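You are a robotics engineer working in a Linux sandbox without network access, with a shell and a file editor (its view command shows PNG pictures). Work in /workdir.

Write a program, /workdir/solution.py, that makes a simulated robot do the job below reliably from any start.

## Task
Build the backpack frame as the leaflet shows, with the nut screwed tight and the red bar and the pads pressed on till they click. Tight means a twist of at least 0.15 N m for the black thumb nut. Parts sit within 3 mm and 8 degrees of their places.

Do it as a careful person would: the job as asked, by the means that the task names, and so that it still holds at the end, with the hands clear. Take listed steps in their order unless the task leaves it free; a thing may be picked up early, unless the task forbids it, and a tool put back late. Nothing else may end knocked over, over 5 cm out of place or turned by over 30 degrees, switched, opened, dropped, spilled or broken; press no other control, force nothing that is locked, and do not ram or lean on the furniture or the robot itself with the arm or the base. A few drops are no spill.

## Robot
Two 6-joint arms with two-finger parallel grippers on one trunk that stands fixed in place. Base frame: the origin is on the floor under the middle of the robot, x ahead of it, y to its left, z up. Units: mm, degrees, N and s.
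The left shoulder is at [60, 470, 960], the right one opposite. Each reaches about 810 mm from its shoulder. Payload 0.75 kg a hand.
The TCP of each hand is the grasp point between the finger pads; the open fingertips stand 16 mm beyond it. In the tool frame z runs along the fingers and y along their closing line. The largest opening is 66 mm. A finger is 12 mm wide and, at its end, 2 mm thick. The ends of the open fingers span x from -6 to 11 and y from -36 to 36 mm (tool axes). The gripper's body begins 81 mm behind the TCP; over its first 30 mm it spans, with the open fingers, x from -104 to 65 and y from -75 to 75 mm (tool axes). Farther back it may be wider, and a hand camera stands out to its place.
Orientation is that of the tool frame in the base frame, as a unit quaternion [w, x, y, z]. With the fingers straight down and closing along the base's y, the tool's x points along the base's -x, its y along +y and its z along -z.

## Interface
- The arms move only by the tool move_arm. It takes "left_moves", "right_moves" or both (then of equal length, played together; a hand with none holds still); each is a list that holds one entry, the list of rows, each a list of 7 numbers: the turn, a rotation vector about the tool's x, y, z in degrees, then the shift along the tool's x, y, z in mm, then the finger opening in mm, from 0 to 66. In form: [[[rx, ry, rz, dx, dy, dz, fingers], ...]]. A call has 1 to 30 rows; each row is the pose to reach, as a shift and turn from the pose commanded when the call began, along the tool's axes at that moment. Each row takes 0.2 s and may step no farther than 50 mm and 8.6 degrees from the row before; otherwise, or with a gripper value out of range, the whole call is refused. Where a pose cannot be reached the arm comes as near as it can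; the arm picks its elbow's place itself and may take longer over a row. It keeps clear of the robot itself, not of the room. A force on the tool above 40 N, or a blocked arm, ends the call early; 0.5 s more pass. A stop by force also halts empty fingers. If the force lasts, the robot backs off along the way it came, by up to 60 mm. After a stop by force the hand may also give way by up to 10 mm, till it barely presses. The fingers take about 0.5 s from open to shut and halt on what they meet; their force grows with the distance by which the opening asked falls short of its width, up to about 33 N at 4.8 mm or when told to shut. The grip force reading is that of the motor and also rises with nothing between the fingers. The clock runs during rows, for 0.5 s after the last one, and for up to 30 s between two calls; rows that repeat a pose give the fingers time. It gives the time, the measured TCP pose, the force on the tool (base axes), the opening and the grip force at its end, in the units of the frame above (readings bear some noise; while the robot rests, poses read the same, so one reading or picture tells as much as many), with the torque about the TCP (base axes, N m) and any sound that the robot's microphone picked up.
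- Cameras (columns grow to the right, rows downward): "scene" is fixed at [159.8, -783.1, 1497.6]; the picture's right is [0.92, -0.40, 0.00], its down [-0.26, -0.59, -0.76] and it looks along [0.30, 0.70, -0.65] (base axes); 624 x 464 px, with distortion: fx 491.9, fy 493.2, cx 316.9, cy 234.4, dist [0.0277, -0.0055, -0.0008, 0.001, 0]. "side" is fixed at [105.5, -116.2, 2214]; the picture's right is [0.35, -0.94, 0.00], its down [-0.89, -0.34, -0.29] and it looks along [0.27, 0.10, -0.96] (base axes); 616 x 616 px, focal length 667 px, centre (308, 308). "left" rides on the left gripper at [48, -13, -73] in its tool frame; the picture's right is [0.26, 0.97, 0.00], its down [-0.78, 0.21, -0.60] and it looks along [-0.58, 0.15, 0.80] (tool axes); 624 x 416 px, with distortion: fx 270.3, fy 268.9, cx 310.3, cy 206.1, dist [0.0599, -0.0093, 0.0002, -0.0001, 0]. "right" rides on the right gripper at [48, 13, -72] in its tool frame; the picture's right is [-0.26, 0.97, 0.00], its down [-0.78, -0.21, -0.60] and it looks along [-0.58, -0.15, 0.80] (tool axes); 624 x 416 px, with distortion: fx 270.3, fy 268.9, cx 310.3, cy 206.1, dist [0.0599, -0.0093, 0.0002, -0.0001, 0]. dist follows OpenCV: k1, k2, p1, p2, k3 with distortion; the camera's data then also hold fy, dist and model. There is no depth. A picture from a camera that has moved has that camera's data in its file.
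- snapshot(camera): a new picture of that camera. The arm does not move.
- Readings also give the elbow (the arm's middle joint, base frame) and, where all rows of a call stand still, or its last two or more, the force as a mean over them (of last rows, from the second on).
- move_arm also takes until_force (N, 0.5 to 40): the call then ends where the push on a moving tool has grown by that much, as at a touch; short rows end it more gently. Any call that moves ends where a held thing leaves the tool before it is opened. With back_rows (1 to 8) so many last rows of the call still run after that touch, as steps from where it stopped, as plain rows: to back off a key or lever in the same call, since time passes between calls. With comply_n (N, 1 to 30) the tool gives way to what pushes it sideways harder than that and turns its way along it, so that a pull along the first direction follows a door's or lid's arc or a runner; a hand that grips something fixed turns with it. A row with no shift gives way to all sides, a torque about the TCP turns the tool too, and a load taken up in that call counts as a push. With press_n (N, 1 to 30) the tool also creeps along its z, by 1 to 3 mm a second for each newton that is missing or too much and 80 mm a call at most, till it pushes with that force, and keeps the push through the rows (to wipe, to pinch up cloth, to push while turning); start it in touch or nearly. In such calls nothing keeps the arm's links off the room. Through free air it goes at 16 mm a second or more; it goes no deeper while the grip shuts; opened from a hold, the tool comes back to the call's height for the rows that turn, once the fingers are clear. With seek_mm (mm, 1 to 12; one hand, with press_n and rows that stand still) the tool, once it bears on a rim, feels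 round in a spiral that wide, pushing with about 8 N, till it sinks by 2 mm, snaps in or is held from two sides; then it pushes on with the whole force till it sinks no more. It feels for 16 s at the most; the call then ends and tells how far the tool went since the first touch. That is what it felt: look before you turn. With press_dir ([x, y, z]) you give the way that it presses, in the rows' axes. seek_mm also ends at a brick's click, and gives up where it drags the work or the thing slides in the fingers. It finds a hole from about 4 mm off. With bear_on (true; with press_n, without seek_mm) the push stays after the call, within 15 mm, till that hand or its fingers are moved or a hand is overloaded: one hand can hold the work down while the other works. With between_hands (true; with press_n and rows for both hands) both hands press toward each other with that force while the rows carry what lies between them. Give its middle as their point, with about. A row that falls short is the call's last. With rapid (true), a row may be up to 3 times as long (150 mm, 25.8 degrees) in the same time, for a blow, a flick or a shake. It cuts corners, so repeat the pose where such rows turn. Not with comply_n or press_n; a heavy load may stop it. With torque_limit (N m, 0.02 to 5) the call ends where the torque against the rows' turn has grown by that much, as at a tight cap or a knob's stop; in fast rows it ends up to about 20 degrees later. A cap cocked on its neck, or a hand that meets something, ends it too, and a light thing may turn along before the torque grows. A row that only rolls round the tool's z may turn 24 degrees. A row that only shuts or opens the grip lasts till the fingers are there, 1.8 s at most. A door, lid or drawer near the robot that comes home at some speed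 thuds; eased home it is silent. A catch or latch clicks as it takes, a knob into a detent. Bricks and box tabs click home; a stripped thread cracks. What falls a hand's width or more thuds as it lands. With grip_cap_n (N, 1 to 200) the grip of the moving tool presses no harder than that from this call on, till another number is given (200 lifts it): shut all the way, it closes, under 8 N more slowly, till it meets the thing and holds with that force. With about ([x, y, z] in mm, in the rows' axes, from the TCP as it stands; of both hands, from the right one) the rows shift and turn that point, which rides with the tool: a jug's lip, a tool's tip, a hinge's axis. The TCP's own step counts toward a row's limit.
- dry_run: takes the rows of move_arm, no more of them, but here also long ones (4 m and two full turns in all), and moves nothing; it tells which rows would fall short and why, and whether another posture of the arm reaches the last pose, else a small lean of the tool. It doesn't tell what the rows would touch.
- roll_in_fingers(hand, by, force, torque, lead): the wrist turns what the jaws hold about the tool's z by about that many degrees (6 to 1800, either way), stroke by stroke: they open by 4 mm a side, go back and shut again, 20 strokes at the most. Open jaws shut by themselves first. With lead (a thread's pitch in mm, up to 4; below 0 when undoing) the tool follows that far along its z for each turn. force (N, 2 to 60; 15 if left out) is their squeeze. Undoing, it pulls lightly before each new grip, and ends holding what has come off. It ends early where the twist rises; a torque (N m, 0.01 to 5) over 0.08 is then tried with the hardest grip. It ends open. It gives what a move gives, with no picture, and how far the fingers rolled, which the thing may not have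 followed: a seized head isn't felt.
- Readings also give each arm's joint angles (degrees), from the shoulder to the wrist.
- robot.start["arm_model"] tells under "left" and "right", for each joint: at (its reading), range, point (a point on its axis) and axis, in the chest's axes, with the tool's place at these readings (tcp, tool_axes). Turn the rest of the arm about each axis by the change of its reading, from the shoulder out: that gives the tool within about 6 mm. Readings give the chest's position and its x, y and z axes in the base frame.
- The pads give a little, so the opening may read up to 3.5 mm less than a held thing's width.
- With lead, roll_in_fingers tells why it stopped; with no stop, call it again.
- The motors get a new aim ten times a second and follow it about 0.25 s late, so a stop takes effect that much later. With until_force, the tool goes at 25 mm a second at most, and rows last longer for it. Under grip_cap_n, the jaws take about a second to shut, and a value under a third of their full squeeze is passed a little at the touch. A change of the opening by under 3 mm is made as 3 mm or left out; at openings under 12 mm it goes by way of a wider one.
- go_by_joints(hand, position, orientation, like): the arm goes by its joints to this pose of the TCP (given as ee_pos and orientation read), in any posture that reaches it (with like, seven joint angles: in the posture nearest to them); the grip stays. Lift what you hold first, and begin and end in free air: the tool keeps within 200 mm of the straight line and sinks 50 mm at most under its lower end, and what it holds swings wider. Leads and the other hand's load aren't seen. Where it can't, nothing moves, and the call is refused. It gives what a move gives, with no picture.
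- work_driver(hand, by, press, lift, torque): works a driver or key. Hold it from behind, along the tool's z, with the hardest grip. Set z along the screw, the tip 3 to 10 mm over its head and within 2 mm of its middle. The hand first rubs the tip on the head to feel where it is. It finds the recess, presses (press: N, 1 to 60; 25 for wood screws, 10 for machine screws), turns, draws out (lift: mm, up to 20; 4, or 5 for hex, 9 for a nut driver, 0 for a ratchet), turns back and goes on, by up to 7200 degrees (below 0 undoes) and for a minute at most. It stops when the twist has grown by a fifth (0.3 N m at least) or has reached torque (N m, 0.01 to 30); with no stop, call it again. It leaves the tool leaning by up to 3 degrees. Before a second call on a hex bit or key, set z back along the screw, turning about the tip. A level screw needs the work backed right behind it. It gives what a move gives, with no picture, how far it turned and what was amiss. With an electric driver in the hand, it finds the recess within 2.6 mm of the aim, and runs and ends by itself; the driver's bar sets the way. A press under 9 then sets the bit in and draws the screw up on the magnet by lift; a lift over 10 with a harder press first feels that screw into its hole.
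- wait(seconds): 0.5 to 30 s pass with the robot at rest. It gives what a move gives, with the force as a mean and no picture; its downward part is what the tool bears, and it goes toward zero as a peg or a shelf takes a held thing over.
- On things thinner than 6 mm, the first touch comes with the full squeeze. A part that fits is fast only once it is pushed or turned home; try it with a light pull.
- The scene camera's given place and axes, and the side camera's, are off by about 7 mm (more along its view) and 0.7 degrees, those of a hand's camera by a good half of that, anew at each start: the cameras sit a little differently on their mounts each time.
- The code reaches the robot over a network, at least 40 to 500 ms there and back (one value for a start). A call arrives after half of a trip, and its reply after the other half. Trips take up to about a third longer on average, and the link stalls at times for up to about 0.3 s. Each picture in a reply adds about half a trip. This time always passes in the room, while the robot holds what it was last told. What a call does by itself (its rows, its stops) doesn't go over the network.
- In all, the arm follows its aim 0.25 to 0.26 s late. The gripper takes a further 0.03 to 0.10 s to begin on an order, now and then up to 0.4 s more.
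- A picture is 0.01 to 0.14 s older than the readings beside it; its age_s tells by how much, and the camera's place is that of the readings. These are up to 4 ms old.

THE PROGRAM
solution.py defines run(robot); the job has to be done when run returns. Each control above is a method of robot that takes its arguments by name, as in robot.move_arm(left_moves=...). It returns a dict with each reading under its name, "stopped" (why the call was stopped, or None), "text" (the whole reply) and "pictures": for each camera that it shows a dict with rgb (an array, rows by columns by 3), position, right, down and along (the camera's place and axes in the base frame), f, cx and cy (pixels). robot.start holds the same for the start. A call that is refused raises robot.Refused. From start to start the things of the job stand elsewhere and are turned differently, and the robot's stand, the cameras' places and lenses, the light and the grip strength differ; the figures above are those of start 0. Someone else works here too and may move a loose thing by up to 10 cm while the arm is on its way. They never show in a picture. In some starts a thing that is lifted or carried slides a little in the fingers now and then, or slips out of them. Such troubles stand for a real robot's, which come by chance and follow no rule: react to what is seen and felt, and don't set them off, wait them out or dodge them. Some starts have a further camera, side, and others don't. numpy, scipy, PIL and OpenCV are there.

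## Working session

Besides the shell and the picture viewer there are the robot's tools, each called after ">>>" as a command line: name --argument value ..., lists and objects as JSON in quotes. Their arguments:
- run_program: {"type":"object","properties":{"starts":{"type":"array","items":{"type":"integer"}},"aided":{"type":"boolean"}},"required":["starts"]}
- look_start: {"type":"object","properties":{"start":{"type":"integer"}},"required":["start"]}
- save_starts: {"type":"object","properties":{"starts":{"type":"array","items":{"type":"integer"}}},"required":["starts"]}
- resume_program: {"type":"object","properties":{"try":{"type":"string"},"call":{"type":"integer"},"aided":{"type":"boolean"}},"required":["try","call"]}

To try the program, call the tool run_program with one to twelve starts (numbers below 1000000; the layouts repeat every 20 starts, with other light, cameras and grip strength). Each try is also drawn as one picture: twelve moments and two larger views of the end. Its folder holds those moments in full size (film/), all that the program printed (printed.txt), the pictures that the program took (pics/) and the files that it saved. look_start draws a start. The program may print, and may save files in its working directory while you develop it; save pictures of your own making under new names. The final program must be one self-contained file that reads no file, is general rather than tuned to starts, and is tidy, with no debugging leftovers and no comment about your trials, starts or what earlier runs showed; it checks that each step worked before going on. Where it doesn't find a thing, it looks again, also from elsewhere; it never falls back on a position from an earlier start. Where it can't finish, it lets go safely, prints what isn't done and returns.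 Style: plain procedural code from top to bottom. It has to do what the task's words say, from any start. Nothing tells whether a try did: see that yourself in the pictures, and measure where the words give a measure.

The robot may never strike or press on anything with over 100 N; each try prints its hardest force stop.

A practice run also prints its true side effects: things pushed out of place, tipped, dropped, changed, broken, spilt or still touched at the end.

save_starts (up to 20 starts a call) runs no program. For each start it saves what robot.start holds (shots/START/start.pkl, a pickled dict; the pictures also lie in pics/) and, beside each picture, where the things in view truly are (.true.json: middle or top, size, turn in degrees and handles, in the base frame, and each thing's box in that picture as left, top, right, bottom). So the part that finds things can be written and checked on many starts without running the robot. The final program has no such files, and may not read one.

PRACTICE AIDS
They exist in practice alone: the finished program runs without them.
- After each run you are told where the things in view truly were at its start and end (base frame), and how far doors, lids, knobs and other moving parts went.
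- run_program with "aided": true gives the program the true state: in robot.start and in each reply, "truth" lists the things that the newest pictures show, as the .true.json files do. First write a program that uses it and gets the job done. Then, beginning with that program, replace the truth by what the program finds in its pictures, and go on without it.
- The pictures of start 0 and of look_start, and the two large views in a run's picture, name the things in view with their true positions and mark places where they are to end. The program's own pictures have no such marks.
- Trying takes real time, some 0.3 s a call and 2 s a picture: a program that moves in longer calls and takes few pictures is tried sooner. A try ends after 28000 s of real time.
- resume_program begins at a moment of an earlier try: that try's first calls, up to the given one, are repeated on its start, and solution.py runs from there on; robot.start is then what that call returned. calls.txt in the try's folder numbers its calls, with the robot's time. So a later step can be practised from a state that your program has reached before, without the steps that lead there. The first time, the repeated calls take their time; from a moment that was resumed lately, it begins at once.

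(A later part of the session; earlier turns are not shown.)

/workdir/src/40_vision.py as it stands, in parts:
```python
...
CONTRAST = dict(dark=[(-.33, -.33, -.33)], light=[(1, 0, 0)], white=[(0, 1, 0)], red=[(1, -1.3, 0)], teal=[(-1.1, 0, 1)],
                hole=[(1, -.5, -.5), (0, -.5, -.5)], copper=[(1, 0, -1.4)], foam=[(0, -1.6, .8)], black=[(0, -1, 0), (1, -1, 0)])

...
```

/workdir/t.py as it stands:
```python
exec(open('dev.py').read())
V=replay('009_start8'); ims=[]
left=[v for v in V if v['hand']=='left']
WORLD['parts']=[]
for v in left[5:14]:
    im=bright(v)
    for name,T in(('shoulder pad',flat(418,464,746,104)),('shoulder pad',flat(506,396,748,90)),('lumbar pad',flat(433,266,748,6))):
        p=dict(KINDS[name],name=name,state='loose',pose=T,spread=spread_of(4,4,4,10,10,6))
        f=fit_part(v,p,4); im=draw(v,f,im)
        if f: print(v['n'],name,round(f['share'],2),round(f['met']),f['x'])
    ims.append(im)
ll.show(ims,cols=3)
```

View /workdir/v/a.png

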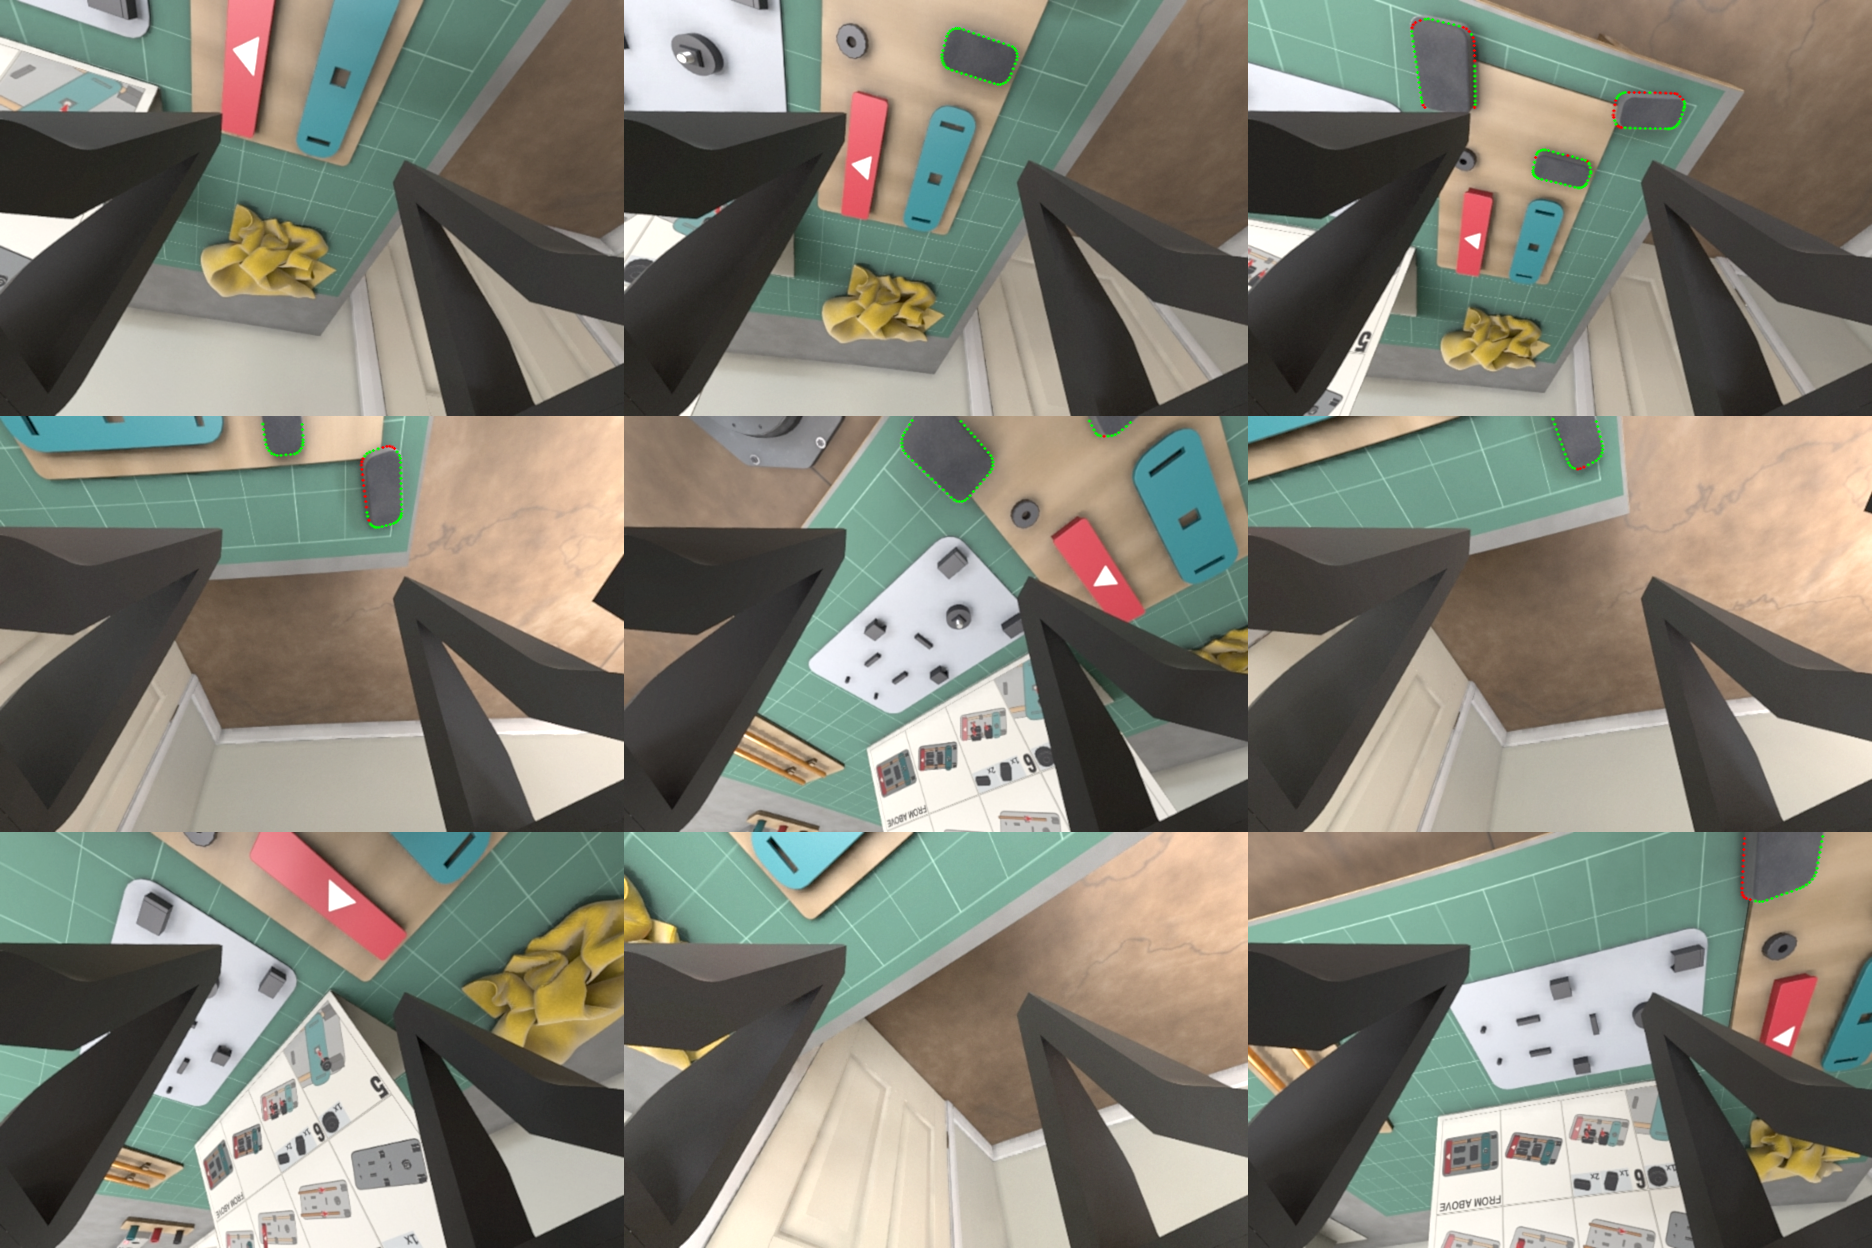

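```bash
cd /workdir && python - <<'E'
s=open('src/40_vision.py').read()
s=s.replace("foam=[(0, -1.6, .8)], black=[(0, -1, 0), (1, -1, 0)])","foam=[(0, -1.6, .8), (1.2, -1.8, .6), (-.9, 0, .9)],\n                black=[(0, -1, 0), (1, -1, 0), (-.7, 0, .7)])")
open('src/40_vision.py','w').write(s)
E
python t.py; python fitparts.py | tail -n +11 | grep -v "^\(bar\|plate\|nut\|shoulder\|stay\|lumbar\) "
```

```text
38 shoulder pad 1.0 40 [ 1.53 -0.50 -4.47 -3.65 -0.06 -0.84]
40 shoulder pad 0.96 33 [-1.40 -0.39 -0.36  2.87  8.04 -3.90]
40 shoulder pad 0.92 29 [-0.44  0.39 -2.30 -0.25 -0.46 -0.24]
40 lumbar pad 0.93 41 [-0.74 -0.88 -1.74 -2.42  0.73 -0.73]
42 shoulder pad 0.91 36 [ 0.11 -1.35 -1.65  3.47  8.04 -3.64]
42 shoulder pad 0.98 17 [-0.08  0.77 -0.93 -1.32  1.71 -1.13]
44 shoulder pad 0.98 11 [-0.28 -0.20 -0.00 -2.36  1.40 -0.95]
44 lumbar pad 0.97 41 [ 0.23  1.45 -2.37  3.56  1.95 -0.97]
46 shoulder pad 1.0 24 [ 0.57 -1.57 -1.77 -0.36  3.73 -3.73]
52 lumbar pad 0.74 25 [ 1.95 -0.56  0.63  0.33 -0.97 -1.13]
inl 0.937 rms 0.336
a=156.96(0.19), b=34.22(0.06), r=4.79(0.25), t0=10.83(0.12), t1=10.02(0.13), tw=16.00(0.22)
{0: array([ 548.99,  243.55,  746.68])}
inl 0.984 rms 0.267
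a=169.24(0.15), b=47.46(0.04), r=18.03(0.11), k=15.31(0.06), sa=6.25(0.04), sb=26.00(0.12), sx=65.94(0.06)
{0: array([ 532.05,  349.30,  756.08])}
inl 0.957 rms 0.401
d=25.06(0.07), c=1.10(0.10), k=8.46(0.08)
{0: array([ 415.15,  285.35,  748.03])}
inl 0.927 rms 0.292
a=65.24(0.13), b=31.22(0.09), r=9.50(0.13), c=2.16(0.36), e=2.15(0.24), ez=2.84(0.27)
{0: array([ 400.61,  352.15,  746.92]), 1: array([ 310.22,  341.86,  745.05])}
inl 0.955 rms 0.302
d=9.66(0.02), e=6.81(0.22), t=3.12(0.23)
{0: array([ 502.77, -362.14,  760.96]), 1: array([ 515.80, -420.74,  761.08])}
inl 0.973 rms 0.264
a=73.80(0.19), b=46.07(0.14), r=10.05(0.16), c=3.41(0.39), e=1.84(0.22), ez=2.82(0.30)
{0: array([ 332.26,  253.04,  747.35])}
```

```bash
cd /workdir && ls && wc -l src/*.py && cat src/10_geometry.py src/20_arms.py
```

```text
M.pkl
__pycache__
ba.py
cal_fing.py
cal_kin.py
cal_sheet.py
dev.py
dev_start.py
exp.py
explore_lib.py
fitparts.py
kin.pkl
kin.py
ll.py
mk.sh
models0.py
montage.py
pics
plan1.py
runs
sheetT.pkl
sheetT2.pkl
shots
solution.py
src
start0
t.py
v
vis0.py
x004.pkl
   95 src/10_geometry.py
  219 src/20_arms.py
  106 src/30_shapes.py
  182 src/40_vision.py
   88 src/45_maps.py
  162 src/50_looking.py
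  102 src/60_survey.py
  954 total
"""Builds the backpack frame: two stays, the red bar, the hip plate, the nut and three pads.

The hand cameras find every part by fitting its outline.  The frame sheet doubles as the
target on which both arms are calibrated, and it is slid to wherever the arm at work reaches it.
Units are mm, degrees and N; poses are 4 x 4 matrices.
"""
import cv2
import numpy as np
from scipy.spatial import ConvexHull
from scipy.spatial.transform import Rotation

UP = np.array([0.0, 0.0, 1.0])
FINGERS_DOWN = np.diag([-1.0, 1.0, -1.0])
HANDS = ("left", "right")


class Trouble(Exception):
    """A step that cannot be finished."""


# ---------------------------------------------------------------- poses

def turn(v):
    return cv2.Rodrigues(np.radians(np.asarray(v, float)))[0]


def turn_of(R):
    return Rotation.from_matrix(R).as_rotvec(degrees=True)


def pose(p=(0, 0, 0), R=None):
    T = np.eye(4)
    T[:3, 3] = p
    if R is not None:
        T[:3, :3] = R
    return T


def flat(x, y, z, yaw):
    return pose((x, y, z), turn((0, 0, yaw)))


def inv(T):
    return pose(-T[:3, :3].T @ T[:3, 3], T[:3, :3].T)


def apply(T, P):
    return np.asarray(P, float) @ T[:3, :3].T + T[:3, 3]


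def twist(x):
    return pose(x[:3], turn(x[3:]))


def untwist(T):
    return np.r_[T[:3, 3], turn_of(T[:3, :3])]


def raised(T, height):
    return pose(height * UP) @ T


def wrap(angle, period=360):
    return (angle + period / 2) % period - period / 2


def heading(v):
    return np.degrees(np.arctan2(v[1], v[0]))


def yaw_of(T):
    return heading(T[:3, 0])


def tilt_of(T):
    return np.degrees(np.arccos(np.clip(T[2, 2], -1, 1)))


def levelled(T):
    return flat(*T[:3, 3], yaw_of(T))


def hand_pose(p, yaw, lean=0.0, toward=None):
    """Fingers down at p, the camera looking toward yaw, the fingers swung out by lean."""
    a = np.radians(yaw if toward is None else toward)
    return pose(p, turn(lean * np.array([np.sin(a), -np.cos(a), 0])) @ turn((0, 0, yaw)) @ FINGERS_DOWN)


def lean_and_yaw(T):
    """A hand's orientation as a level rotation vector after a turn about the vertical."""
    axis = np.cross(-UP, T[:3, 2])
    size = np.linalg.norm(axis)
    lean = axis / max(size, 1e-9) * np.degrees(np.arctan2(size, -T[2, 2]))
    return lean, heading((turn(-lean) @ T[:3, :3] @ FINGERS_DOWN)[:, 0])


# ---------------------------------------------------------------- the arms' model

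UPPER_ARM, FOREARM, HAND_LENGTH = 305.9, 300.0, 200.0
SHOULDER_END = 80.3      # the upper arm's farthest swing from the vertical
ARM = {}                 # per hand: what was commanded, what is read, the camera's mount, the load
WORLD = {}               # the calibration and where the things are

# The calibration vector holds, for each arm, the joints' offsets and sag, the shift and tilt of
# its foot and the error of its camera's mount; then the sheet's x, y, z and yaw.
ARM_SPREAD = np.r_[1.5, 1, 1, 2.5, 2, 2.5, 0, .05, .12, .5, .5, 0, 4, 3, 2, .3, .4, 0, .3, .3, .3, .25, .25, .2]
SHEET_AT = slice(48, 52)


def arm_slice(hand):
    return slice(0, 24) if hand == "left" else slice(24, 48)


def links(hand, q):
    """Points and axes of the six joints, and the tool's pose, for the joint angles q."""
    shoulder = ARM[hand]["shoulder"]
    waist = turn((0, 0, q[0]))
    elbow = shoulder + UPPER_ARM * (waist @ turn((0, q[1], 0)))[:, 2]
    forearm = waist @ turn((0, q[1] + q[2], 0))
    wrist = elbow + FOREARM * forearm[:, 2]
    rolled = forearm @ turn((0, 0, q[3]))
    R = rolled @ turn((0, q[4], 0)) @ turn((0, 0, q[5]))
    points = np.array([shoulder, shoulder, elbow, wrist, wrist, wrist])
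    axes = np.array([UP, waist[:, 1], waist[:, 1], forearm[:, 2], rolled[:, 1], R[:, 2]])
    return points, axes, pose(wrist + HAND_LENGTH * R[:, 2], R)


def forward(hand, q):
    return links(hand, q)[2]


def joints(hand, T):
    """Joint angles for a tool pose; out of reach, those of the stretched arm."""
    w = T[:3, 3] - HAND_LENGTH * T[:3, 2] - ARM[hand]["shoulder"]
    c = np.clip((w @ w - UPPER_ARM ** 2 - FOREARM ** 2) / (2 * UPPER_ARM * FOREARM), -1, 1)
    bend = np.degrees(np.arccos(c))
    swing = heading((w[2], np.hypot(w[0], w[1]))) - heading((UPPER_ARM + FOREARM * c, FOREARM * np.sqrt(1 - c * c)))
    M = (turn((0, 0, heading(w))) @ turn((0, swing + bend, 0))).T @ T[:3, :3]
    return np.array([heading(w), swing, bend, heading(M[:, 2]), np.degrees(np.arccos(np.clip(M[2, 2], -1, 1))),
                     heading((-M[2, 0], M[2, 1]))])


def weight_torques(hand, q):
    points, axes, T = links(hand, q)
    masses = (((points[1] + points[2]) / 2, 0.8), ((points[2] + points[3]) / 2, 0.8), (apply(T, (-5, 0, -130)), 0.9))
    moments = np.array([[(c[1] * m, -c[0] * m, m) for c, m in masses[first:]] + [(0, 0, 0)] * first
                        for first in (0, 0, 1, 2, 2, 2)]).sum(1)
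    about = moments[:, :2] - moments[:, 2:] * np.c_[points[:, 1], -points[:, 0]]
    return -0.00981 * (about * axes[:, :2]).sum(1)


def true_pose(hand, q, calibration=None):
    """Where the tool truly is when its joints read q."""
    c = (WORLD["x"] if calibration is None else calibration)[arm_slice(hand)]
    foot = pose(ARM[hand]["shoulder"])
    return foot @ twist(c[12:18]) @ inv(foot) @ forward(hand, q + c[:6] + c[6:12] * weight_torques(hand, q))


def joints_for(hand, T):
    """What the joints read when the tool truly is at T."""
    c = WORLD["x"][arm_slice(hand)]
    foot = pose(ARM[hand]["shoulder"])
    q = joints(hand, foot @ inv(twist(c[12:18])) @ inv(foot) @ T) - c[:6]
    q -= c[6:12] * weight_torques(hand, q)
    q[5] = wrap(q[5])
    return q


def mount(hand, calibration=None):
    c = (WORLD["x"] if calibration is None else calibration)[arm_slice(hand)]
    return twist(c[18:]) @ ARM[hand]["mount"]


def tool(hand):
    return true_pose(hand, ARM[hand]["read"])


def sheet_pose(calibration=None):
    return flat(*(WORLD["x"] if calibration is None else calibration)[SHEET_AT])


def slack(hand, T):
    """Degrees that the tightest joint has to spare at T; below zero the pose is not to be used."""
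    q = joints_for(hand, T)
    return min(SHOULDER_END - 2 - q[1], (q[2] - 14) / 2, (150 - q[2]) / 2, (q[4] - 15) / 2, (120 - q[4]) / 2,
               (168 - abs(q[5])) / 2, (80 - abs(q[3])) / 2)


# ---------------------------------------------------------------- moving

def quaternion_pose(p, q):
    return pose(p, Rotation.from_quat([q[1], q[2], q[3], q[0]]).as_matrix())


def note(reply):
    """Keeps a reply's readings."""
    for hand in HANDS:
        arm = ARM[hand]
        arm["read"] = joints(hand, quaternion_pose(reply[hand + "_ee_pos"], reply[hand + "_orientation"]))
        arm["width"] = reply[hand + "_gripper_width"]
        arm["force"] = np.array(reply[hand + "_force"])
    return reply


def trail(hand, q, way):
    """How far joints that came from the direction way (+1 or -1) rest from their command."""
    load = weight_torques(hand, q)
    sag = np.array([0, 0.14, 0.13, 0.6, 0, 0]) * load
    return sag - way * np.array([0.14, 0.03 + 0.1 * abs(load[1]), 0.42, 0.18, 0.25, 0.2])


def send(robot, hand, commands, opening=None, rest=0, **options):
    """Runs the arm through joint commands; returns the last reply."""
    arm = ARM[hand]
    if opening is not None:
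        arm["opening"] = float(opening)
    commands = list(commands) + [commands[-1]] * rest
    for first in range(0, len(commands), 30):
        part = commands[first:first + 30]
        start = inv(forward(hand, arm["command"]))
        steps = [untwist(start @ forward(hand, q)) for q in part]
        rows = [[*map(float, s[3:]), *map(float, s[:3]), arm["opening"]] for s in steps]
        reply = note(robot.move_arm(**{hand + "_moves": [rows]}, **options))
        arm["command"] = part[-1]
        if reply["stopped"] or "out of reach" in reply["text"]:
            arm["lost"] = True
            break
    return reply


def anchor(robot, hand):
    """Gives the arm an absolute command where it stands, so that its command is known again."""
    arm = ARM[hand]
    q = within_limits(arm["read"] - trail(hand, arm["read"], np.zeros(6)))
    T = forward(hand, q)
    x, y, z, w = Rotation.from_matrix(T[:3, :3]).as_quat()
    note(robot.go_by_joints(hand=hand, position=T[:3, 3].tolist(), orientation=[w, x, y, z]))
    arm.update(command=q, way=np.zeros(6), lost=False)


def within_limits(q):
    return np.clip(q, (-170, -80, 7, -170, 3, -173), (170, SHOULDER_END, 165, 170, 124, 173))


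def path(hand, goal, step):
    """Joint angles on the way to the true pose goal: the wrist goes straight, the yaw the way the joint allows."""
    start, q0, q1 = tool(hand), ARM[hand]["read"], joints_for(hand, goal)
    (lean0, yaw0), (lean1, yaw1) = lean_and_yaw(start), lean_and_yaw(goal)
    expected = (q1[0] - q0[0]) - (q1[5] - q0[5])
    spin = expected + wrap(yaw1 - yaw0 - expected)
    wrist0, wrist1 = (T[:3, 3] - HAND_LENGTH * T[:3, 2] for T in (start, goal))
    span = max(np.linalg.norm(goal[:3, 3] - start[:3, 3]), np.linalg.norm(wrist1 - wrist0))
    count = int(max(span / step, (abs(spin) + np.linalg.norm(lean1 - lean0)) / min(6, step / 2))) + 1
    out = []
    for t in np.arange(1, count + 1) / count:
        R = turn(lean0 + t * (lean1 - lean0)) @ turn((0, 0, yaw0 + t * spin)) @ FINGERS_DOWN
        p = wrist0 + t * (wrist1 - wrist0) + HAND_LENGTH * R[:, 2]
        p[2] = start[2, 3] + t * (goal[2, 3] - start[2, 3])
        out.append(joints_for(hand, pose(p, R)))
    return out


def move(robot, hand, goal, step=25.0, opening=None):
    """One stroke to the true pose goal, with each joint's sag and friction allowed for."""
    arm = ARM[hand]
    if arm["lost"]:
        anchor(robot, hand)
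    begin, way = arm["read"], arm["way"]
    extra = (begin - arm["command"] - trail(hand, begin, way)) * np.abs(way)
    extreme, commands = begin, []
    for q in path(hand, goal, step):
        going = np.abs(q - extreme) > 0.06
        way = np.where(going, np.sign(q - extreme), way)
        extreme = np.where(going, q, extreme)
        kept = np.clip(extra, -0.8, 0.8) * np.clip(1.2 - np.abs(q - begin) / 12, 0, 1) * (way == arm["way"])
        commands.append(within_limits(q - trail(hand, q, way) - kept))
    arm["way"] = way
    return send(robot, hand, commands, opening, rest=1)


def miss_of(hand, goal, point=(0, 0, 0), onward=-UP):
    """How far a point of the tool is from where it should be, across and along onward, and the turn in degrees."""
    now = tool(hand)
    d = apply(now, point) - apply(goal, point)
    return np.linalg.norm(np.cross(d, onward)), d @ onward, np.linalg.norm(turn_of(now[:3, :3] @ goal[:3, :3].T))


def settle(robot, hand, goal, onward=-UP, side=0.7, along=1.0, angle=0.7, point=(0, 0, 0), strokes=7):
    """Runs up to a near goal again and again, every joint from the side it will go on from, till it is met."""
    arm = ARM[hand]
    if arm["lost"]:
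        anchor(robot, hand)
    q, back = joints_for(hand, goal), joints_for(hand, pose(-7 * onward) @ goal)
    way = np.where(q >= back, 1.0, -1.0)
    back -= way * np.array([0.2, 0.2, 0.3, 0.4, 0.4, 0.4])
    behind = trail(hand, q, way)
    for stroke in range(strokes):
        run_up = [back - trail(hand, q, -way)] * 2 + list(np.linspace(back, q, 4) - behind)
        send(robot, hand, [within_limits(c) for c in run_up], rest=1)
        arm["way"] = way
        off = miss_of(hand, goal, point, onward)
        if arm["lost"] or off[0] < side and abs(off[1]) < along and off[2] < angle:
            return not arm["lost"]
        behind += (arm["read"] - q) * (0.8 if stroke == 0 else 0.35)
    return False


def set_fingers(robot, hand, opening, **options):
    arm = ARM[hand]
    if arm["lost"]:
        anchor(robot, hand)
    send(robot, hand, [arm["command"]], opening, rest=1, **options)
    return arm["width"]
```

```bash
cd /workdir && cat src/30_shapes.py src/40_vision.py
```

```text
# ---------------------------------------------------------------- shapes

def ring(a, b, r, z, at=(0, 0)):
    """Corners of a rounded a x b rectangle at height z."""
    arc = np.radians(np.linspace(0, 90, 7)) if r > 0 else np.zeros(1)
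    corners = [np.c_[sx * (a / 2 - r) + r * np.cos(arc + k * np.pi / 2), sy * (b / 2 - r) + r * np.sin(arc + k * np.pi / 2)]
               for k, (sx, sy) in enumerate(((1, 1), (-1, 1), (-1, -1), (1, -1)))]
    return np.c_[np.vstack(corners) + at, np.full(4 * len(arc), z)]


def disc(d, z, at=(0, 0), n=24):
    w = np.arange(n) * 2 * np.pi / n
    return np.c_[at[0] + d / 2 * np.cos(w), at[1] + d / 2 * np.sin(w), np.full(n, z)]


def solid(look, *rings, unseen=None):
    """A convex piece; look names the contrast at its outline, unseen picks edges that show none."""
    V = np.vstack(rings)
    hull = ConvexHull(V)
    faces = hull.equations[:, :3]
    pairs = [(np.delete(tri, k), faces[[i, j]]) for i, (tri, beside) in enumerate(zip(hull.simplices, hull.neighbors))
             for k, j in enumerate(beside) if j > i and faces[i] @ faces[j] < 0.99999]
    ends, normals = np.array([p[0] for p in pairs]), np.array([p[1] for p in pairs])
    keep = ~unseen(V[ends]) if unseen else np.ones(len(ends), bool)
    return dict(look=look, V=V, ends=ends[keep], normals=normals[keep], planes=np.unique(hull.equations.round(5), axis=0))


def box(look, a, b, low, high, at=(0, 0), r=0, unseen=None):
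    return solid(look, ring(a, b, r, low, at), ring(a, b, r, high, at), unseen=unseen)


def mark(look, V):
    """A flat figure on a top face."""
    V = np.asarray(V, float)
    ends = np.c_[np.arange(len(V)), np.roll(np.arange(len(V)), -1)]
    ends = ends[np.linalg.norm(V[ends[:, 1]] - V[ends[:, 0]], axis=1) > 1e-6]
    out = np.cross(V[ends[:, 1]] - V[ends[:, 0]], UP)
    return dict(look=look, V=V, ends=ends, out=out / np.linalg.norm(out, axis=1, keepdims=True))


def sheet_shape():
    """Origin in the middle of the top face, x toward the pegs."""
    def sill(E):
        return (np.abs(E[:, :, 2]).max(1) < 0.01) & (np.abs(E[:, 0, 0] - E[:, 1, 0]) < 0.01)

    shape = [mark("light", ring(300, 180, 22, 0)), box("dark", 7.6, 29.9, 0, 6.9, (-18, 0)),
             solid("dark", disc(32, 0, (-82, 0)), disc(32, 13.1, (-82, 0))),
             solid(None, disc(17, 13, (-82, 0), 8), disc(9, 28, (-82, 0), 8))]
    for s in (-1, 1):
        peg = (122, 28 * s)
        shape += [box("dark", 28.9, 19.3, 0, 15, (-126.6, 62 * s), unseen=sill),
                  box("dark", 21.8, 19.3, 0, 15, (11, 62 * s), unseen=sill), box("dark", 29.9, 7.6, 0, 6.9, (62, 27 * s)),
                  solid("dark", disc(6.9, 0, peg, 12), disc(6.9, 9.6, peg, 12), disc(4.8, 11, peg, 12))]
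    return shape


def finger(opening, side, back):
    """Corners of one finger from its tip to the tool's z = back."""
    tip = np.array([[-1.67, 0, 15.7], [8.28, 0, 15.7], [8.28, 1.78, 15.7], [-1.67, 1.78, 15.7]])
    far = np.array([[-14.21, 3.42, -20], [15.52, 3.42, -20], [15.52, 17.19, -20], [-14.21, 17.19, -20]])
    return (np.vstack([tip, tip + (15.7 - back) / 35.7 * (far - tip)]) + (0, opening / 2, 0)) * (1, side, 1)


def knuckle(opening, side):
    a = np.radians(np.arange(-30, 121, 15))
    x, z = np.r_[13.5 + 15 * np.cos(a), 22.5, -15, -15], np.r_[-52.5 + 15 * np.sin(a), -75, -75, -52.5]
    return np.vstack([np.c_[x, np.full(len(x), side * (opening / 2 + y)), z] for y in (14, 26)])


def stay_shape():
    rings = [disc(d, x, (0, 5), 16)[:, [2, 0, 1]] for d, x in ((6.8, -125), (9.7, -121.8), (9.7, 121.8), (6.8, 125))]
    return [solid("copper", *rings)]


def bar_shape():
    """The arrow points along -y."""
    top = np.vstack([ring(155.8, 33.9, 0, 16)[:2], ring(155.8, 33.9, 4.5, 16)[14:]])
    return [mark("red", top), mark("white", [(0, -10.6, 16), (15.9, 9.9, 16), (-15.9, 9.9, 16)]), box(None, 154, 32, 0, 15.9)]


def plate_shape():
    slots = [mark("hole", ring(6.25, 26, 0, 5, (x, 0))) for x in (-66, 66)]
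    return [box("teal", 169.3, 47.5, 0, 5, r=18), mark("hole", ring(15.3, 15.3, 0, 5))] + slots


def nut_shape():
    return [solid("black", disc(25.1, 0.3), disc(25.1, 10.7), disc(23, 11.7)), mark("dark", disc(8.5, 11.7, n=12))]


def pad_shape(a, b, height, r, edge):
    levels = ((1.1, 0), (0, 1.8), (0, height - edge), (0.3 * edge, height - 0.3 * edge), (edge, height))
    return [solid("foam", *[ring(a - 2 * inset, b - 2 * inset, r - inset, z) for inset, z in levels])]


# Each kind of part has its origin in the middle of its underside and x along its length.
KINDS = {
    "stay": dict(shape=stay_shape(), size=(250, 10, 10), corner=0, colour="copper", count=2, hand="right", lies=756),
    "bar": dict(shape=bar_shape(), size=(156, 34, 16), corner=2, colour="red", count=1, hand="left", lies=747),
    "plate": dict(shape=plate_shape(), size=(170, 48, 5), corner=18, colour="teal", count=1, hand="left", lies=755),
    "lumbar pad": dict(shape=pad_shape(73.8, 45.7, 21.5, 10.1, 3.3), size=(74, 46, 22), corner=10, colour="dark", count=1, hand="left", lies=746),
    "shoulder pad": dict(shape=pad_shape(65.3, 31.3, 17.2, 9.5, 2.3), size=(66, 32, 18), corner=10, colour="dark", count=2, hand="left", lies=746),
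    "nut": dict(shape=nut_shape(), size=(25, 25, 12), corner=12.5, colour="dark", count=1, hand="left", lies=746),
}
SHEET = dict(shape=sheet_shape(), size=(300, 180, 3), corner=22, colour="sheet", lies=740)


# ---------------------------------------------------------------- fitting outlines in pictures

# Mixes of red, green and blue that are higher inside a piece than around it.
CONTRAST = dict(dark=[(-.33, -.33, -.33)], light=[(1, 0, 0)], white=[(0, 1, 0)], red=[(1, -1.3, 0)], teal=[(-1.1, 0, 1)],
                hole=[(1, -.5, -.5), (0, -.5, -.5)], copper=[(1, 0, -1.4)], foam=[(0, -1.6, .8), (1.2, -1.8, .6), (-.9, 0, .9)],
                black=[(0, -1, 0), (1, -1, 0), (-.7, 0, .7)])


def project(view, P):
    x, y = P[..., 0] / P[..., 2], P[..., 1] / P[..., 2]
    k1, k2, p1, p2, k3 = view["dist"]
    r = np.minimum(x * x + y * y, 3.0)
    g = 1 + r * (k1 + r * (k2 + r * k3))
    return np.stack([view["f"] * (x * g + 2 * p1 * x * y + p2 * (r + 2 * x * x)) + view["cx"],
                     view["fy"] * (y * g + p1 * (r + 2 * y * y) + 2 * p2 * x * y) + view["cy"]], -1)


def in_sight(view, C):
    """Pixels of the camera-frame points C, and which of them are in the picture and clear of the fingers."""
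    uv = project(view, np.maximum(C, (-np.inf, -np.inf, 1)))
    height, width = view["hidden"].shape
    u, v = np.clip(uv[..., 0] + 0.5, 0, width - 1).astype(int), np.clip(uv[..., 1] + 0.5, 0, height - 1).astype(int)
    return uv, (C[..., 2] > 20) & ~view["hidden"][v, u], (v, u)


def hidden_by_fingers(view, camera_on_tool, opening):
    mask = np.zeros(view["rgb"].shape[:2], np.uint8)
    t = np.linspace(0, 1, 12)[:, None, None, None]
    for V in [finger(opening, s, -72) for s in (-1, 1)] + [knuckle(opening, s) for s in (-1, 1)]:
        C = apply(inv(camera_on_tool), (V[:, None] * t + V[None] * (1 - t)).reshape(-1, 3))
        cv2.fillConvexPoly(mask, cv2.convexHull(project(view, C[C[:, 2] > 3]).round().astype(np.int32)), 1)
    return cv2.dilate(mask, cv2.getStructuringElement(cv2.MORPH_ELLIPSE, (9, 9))) > 0


def view_of(picture, gains=(1, 1, 1)):
    view = dict(picture, dist=np.array(picture.get("dist", np.zeros(5)), float), fy=picture.get("fy", picture["f"]))
    axes = np.array([picture["right"], picture["down"], picture["along"]]).T
    view["told"] = pose(picture["position"], Rotation.from_matrix(axes).as_matrix())
    colour = picture["rgb"].astype(np.float32) * np.float32(gains)
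    view["colour"] = colour / np.float32(np.percentile(colour[::4, ::4].mean(2), 90))
    view["hidden"] = np.pad(np.zeros(np.subtract(colour.shape[:2], 8), bool), 4, constant_values=True)
    return view


def entry(piece, eye, P):
    """Where the rays from eye to P (at 1) enter a convex piece; inf where they miss it."""
    a = piece["planes"][:, :3] @ eye + piece["planes"][:, 3]
    b = (P - eye) @ piece["planes"][:, :3].T
    t = -a / np.where(b == 0, 1e-12, b)
    first, last = np.where(b < 0, t, 0).max(1), np.where(b >= 0, t, np.inf).min(1)
    return np.where(first < last, first, np.inf)


def outline(view, shape, T, others=(), gap=5.0):
    """Samples of the visible outline of a shape at T; others are (shape, pose) that may hide it. Camera frame."""
    eye, rows = inv(T)[:3, 3], []
    for k, piece in enumerate(shape):
        E = piece["V"][piece["ends"]]
        if "planes" in piece:
            facing = ((eye - E[:, 0])[:, None] * piece["normals"]).sum(2)
            edges, out = np.flatnonzero(facing[:, 0] * facing[:, 1] < 0), piece["normals"].sum(1)
        else:
            edges, out = np.flatnonzero(eye[2] > E[:, 0, 2]), piece["out"]
        if piece["look"] is None or not len(edges):
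            continue
        E, C = E[edges], apply(T, E[edges])
        z = np.maximum(C[..., 2], 25)
        length = np.minimum(np.linalg.norm(C[:, 0, :2] / z[:, :1] - C[:, 1, :2] / z[:, 1:], axis=1) * view["f"], 900)
        n = np.maximum(np.round(length / gap), 1).astype(int)
        i = np.repeat(np.arange(len(E)), n)
        t = (np.arange(len(i)) - (np.cumsum(n) - n)[i] + 0.5) / n[i]
        t = t * z[i, 0] / (t * z[i, 0] + (1 - t) * z[i, 1])
        d = E[i, 1] - E[i, 0]
        rows.append(np.c_[E[i, 0] + t[:, None] * d, d, out[edges][i], np.minimum(length / n / gap, 1)[i], np.full(len(i), k), edges[i], t])
    S = np.vstack(rows)
    S = S[in_sight(view, apply(T, S[:, :3]))[1]]
    P, d, owner = S[:, :3], S[:, 3:6] / np.linalg.norm(S[:, 3:6], axis=1, keepdims=True), S[:, 10].astype(int)
    C, looks = apply(T, P), np.array([str(piece["look"]) for piece in shape])[owner]
    aside = np.cross(d, P - eye)
    aside *= np.sign((aside * S[:, 6:9]).sum(1, keepdims=True)) / (np.linalg.norm(aside, axis=1, keepdims=True) + 1e-9)
    aside *= C[:, 2:] * 2.5 / view["f"]
    clear = np.ones(len(S), bool)
    for k, piece in enumerate(shape):
        if "planes" in piece:
            t = entry(piece, eye, P + aside)
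            clear &= (owner == k) | ~((t < 0.98) | np.isfinite(t) & (looks == piece["look"]))
    for other, where in others:
        X = inv(where) @ T
        for piece in other:
            if "planes" in piece:
                t = entry(piece, apply(X, eye), apply(X, np.vstack([P + aside, P - aside]))).reshape(2, -1).min(0)
                clear &= ~((t < 1) | np.isfinite(t) & (looks == piece["look"]))
    uv = project(view, C)
    normal = (project(view, apply(T, P + 0.1 * d)) - uv)[:, ::-1] * (1, -1)
    normal /= np.linalg.norm(normal, axis=1, keepdims=True) + 1e-12
    normal *= np.sign((normal * (project(view, apply(T, P + aside)) - uv)).sum(1, keepdims=True))
    return dict(P=P[clear], uv=uv[clear], normal=normal[clear], weight=S[clear, 9], look=looks[clear], owner=owner[clear], edge=S[clear, 11].astype(int), t=S[clear, 12])


def slopes(view, o, reach):
    """The fall of contrast along each sample's normal, in half pixels up to reach either way."""
    s = np.arange(-reach - 2, reach + 2.01, 0.5)
    along = o["normal"][:, ::-1] * (-1, 1)
    uv = o["uv"][:, None] + s[:, None] * o["normal"][:, None]
    colour = sum(cv2.remap(view["colour"], np.float32(uv + k * along[:, None]), None, cv2.INTER_LINEAR,
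                           borderMode=cv2.BORDER_REPLICATE) for k in (-1, 0, 1))
    fall = (colour[:, :-4] + colour[:, 1:-3] - colour[:, 3:-1] - colour[:, 4:]) / 6
    g = np.zeros(fall.shape[:2], np.float32)
    for look in set(o["look"]):
        g[o["look"] == look] = (fall[o["look"] == look] @ np.transpose(CONTRAST[look])).max(2)
    return s[2:-2], g


def find_edges(view, o, reach):
    """Each sample's distance to the nearest good edge, in pixels, and how clear that edge is."""
    s, g = slopes(view, o, reach)
    peak = np.zeros_like(g)
    peak[:, 1:-1] = np.where((g[:, 1:-1] >= g[:, :-2]) & (g[:, 1:-1] > g[:, 2:]), g[:, 1:-1], 0)
    k = np.clip(np.argmax(np.sqrt(np.maximum(peak, 0)) * np.exp(-0.5 * (s / reach) ** 2), 1), 1, len(s) - 2)
    i = np.arange(len(k))
    a, b, c = g[i, k - 1], g[i, k], g[i, k + 1]
    return s[k] + 0.25 * np.clip((a - c) / np.minimum(a - 2 * b + c, -1e-9), -1, 1), np.clip((peak[i, k] - 0.02) / 0.06, 0, 1)


def jacobian(view, o, T, x):
    """Pixels along the normals per unit of the twist x, for a shape at T @ twist(x)."""
    base = project(view, apply(T @ twist(x), o["P"]))
    return np.array([((project(view, apply(T @ twist(x + d), o["P"])) - base) * o["normal"]).sum(1)
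                     for d in 0.01 * np.eye(6)]).T / 0.01


def rough_twists(view, shape, T, spread, others, keep):
    """The most promising twists, found by trying many against blurred edges."""
    o = outline(view, shape, T, others, gap=7)
    if len(o["P"]) < 8:
        return []
    J, root, rng = jacobian(view, o, T, np.zeros(6)), np.linalg.cholesky(spread), np.random.default_rng(0)
    J = J @ root
    s, g = slopes(view, o, int(np.clip(2.5 * np.linalg.norm(J, axis=1).max(), 6, 70)))
    X = rng.normal(size=(1500, 6))
    for blur, scatter in ((5, 0.35), (3, 0.15), (2, 0.07), (1, 0)):
        soft = cv2.GaussianBlur(cv2.dilate(np.clip(g, 0, 0.2), np.ones((1, 2 * blur + 1))), (0, 1), blur * 1.5)
        k = np.clip(np.round((X @ J.T - s[0]) * 2).astype(int), 0, len(s) - 1)
        best = X[np.argsort(0.001 * (X ** 2).sum(1) - soft[np.arange(len(g)), k] @ o["weight"] / o["weight"].sum())[:25]]
        X = np.repeat(best, 60, 0) + rng.normal(size=X.shape) * scatter * rng.random((len(X), 1))
    return list(best[:keep] @ root.T)


def refine(view, shape, T, spread, others, x):
    prior = np.linalg.inv(spread)
    for reach in (8, 5, 3, 2, 2):
        o = outline(view, shape, T @ twist(x), others)
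        if len(o["P"]) < 8:
            return None
        (off, clear), J, step = find_edges(view, o, reach), jacobian(view, o, T, x), np.zeros(6)
        for scale in (reach, reach / 2, reach / 3, reach / 3):
            w = clear * o["weight"] / (1 + ((off - J @ step) / scale) ** 2) ** 2 / (reach / 2) ** 2
            information = J.T @ (w[:, None] * J) + prior
            step = np.linalg.solve(information, J.T @ (w * off) - prior @ x)
        x = x + step
    met = (np.abs(off - J @ step) < 1.0) * clear * o["weight"]
    return dict(T=T @ twist(x), x=x, met=met.sum(), share=met.sum() / o["weight"].sum(), surprise=x @ prior @ x, o=o, r=off - J @ step, q=clear,
                spread=np.linalg.inv(information))


def fit(view, shape, T, spread, others=(), tries=2):
    """The shape's pose in the camera frame near T, given the covariance spread of its twist; None if out of sight."""
    starts = [np.zeros(6)] + rough_twists(view, shape, T, spread, others, tries)
    found = [f for f in (refine(view, shape, T, spread, others, x) for x in starts) if f]
    return max(found, key=lambda f: f["met"] * f["share"] - 0.3 * f["surprise"], default=None)


def spread_of(*deviations):
    return np.diag(np.square(deviations, dtype=float))


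def carried(spread, T):
    """The covariance of a twist in one frame, seen as a twist of the frame T within it."""
    A = np.array([untwist(inv(T) @ twist(d) @ T) for d in 0.001 * np.eye(6)]).T / 0.001
    return A @ spread @ A.T
```

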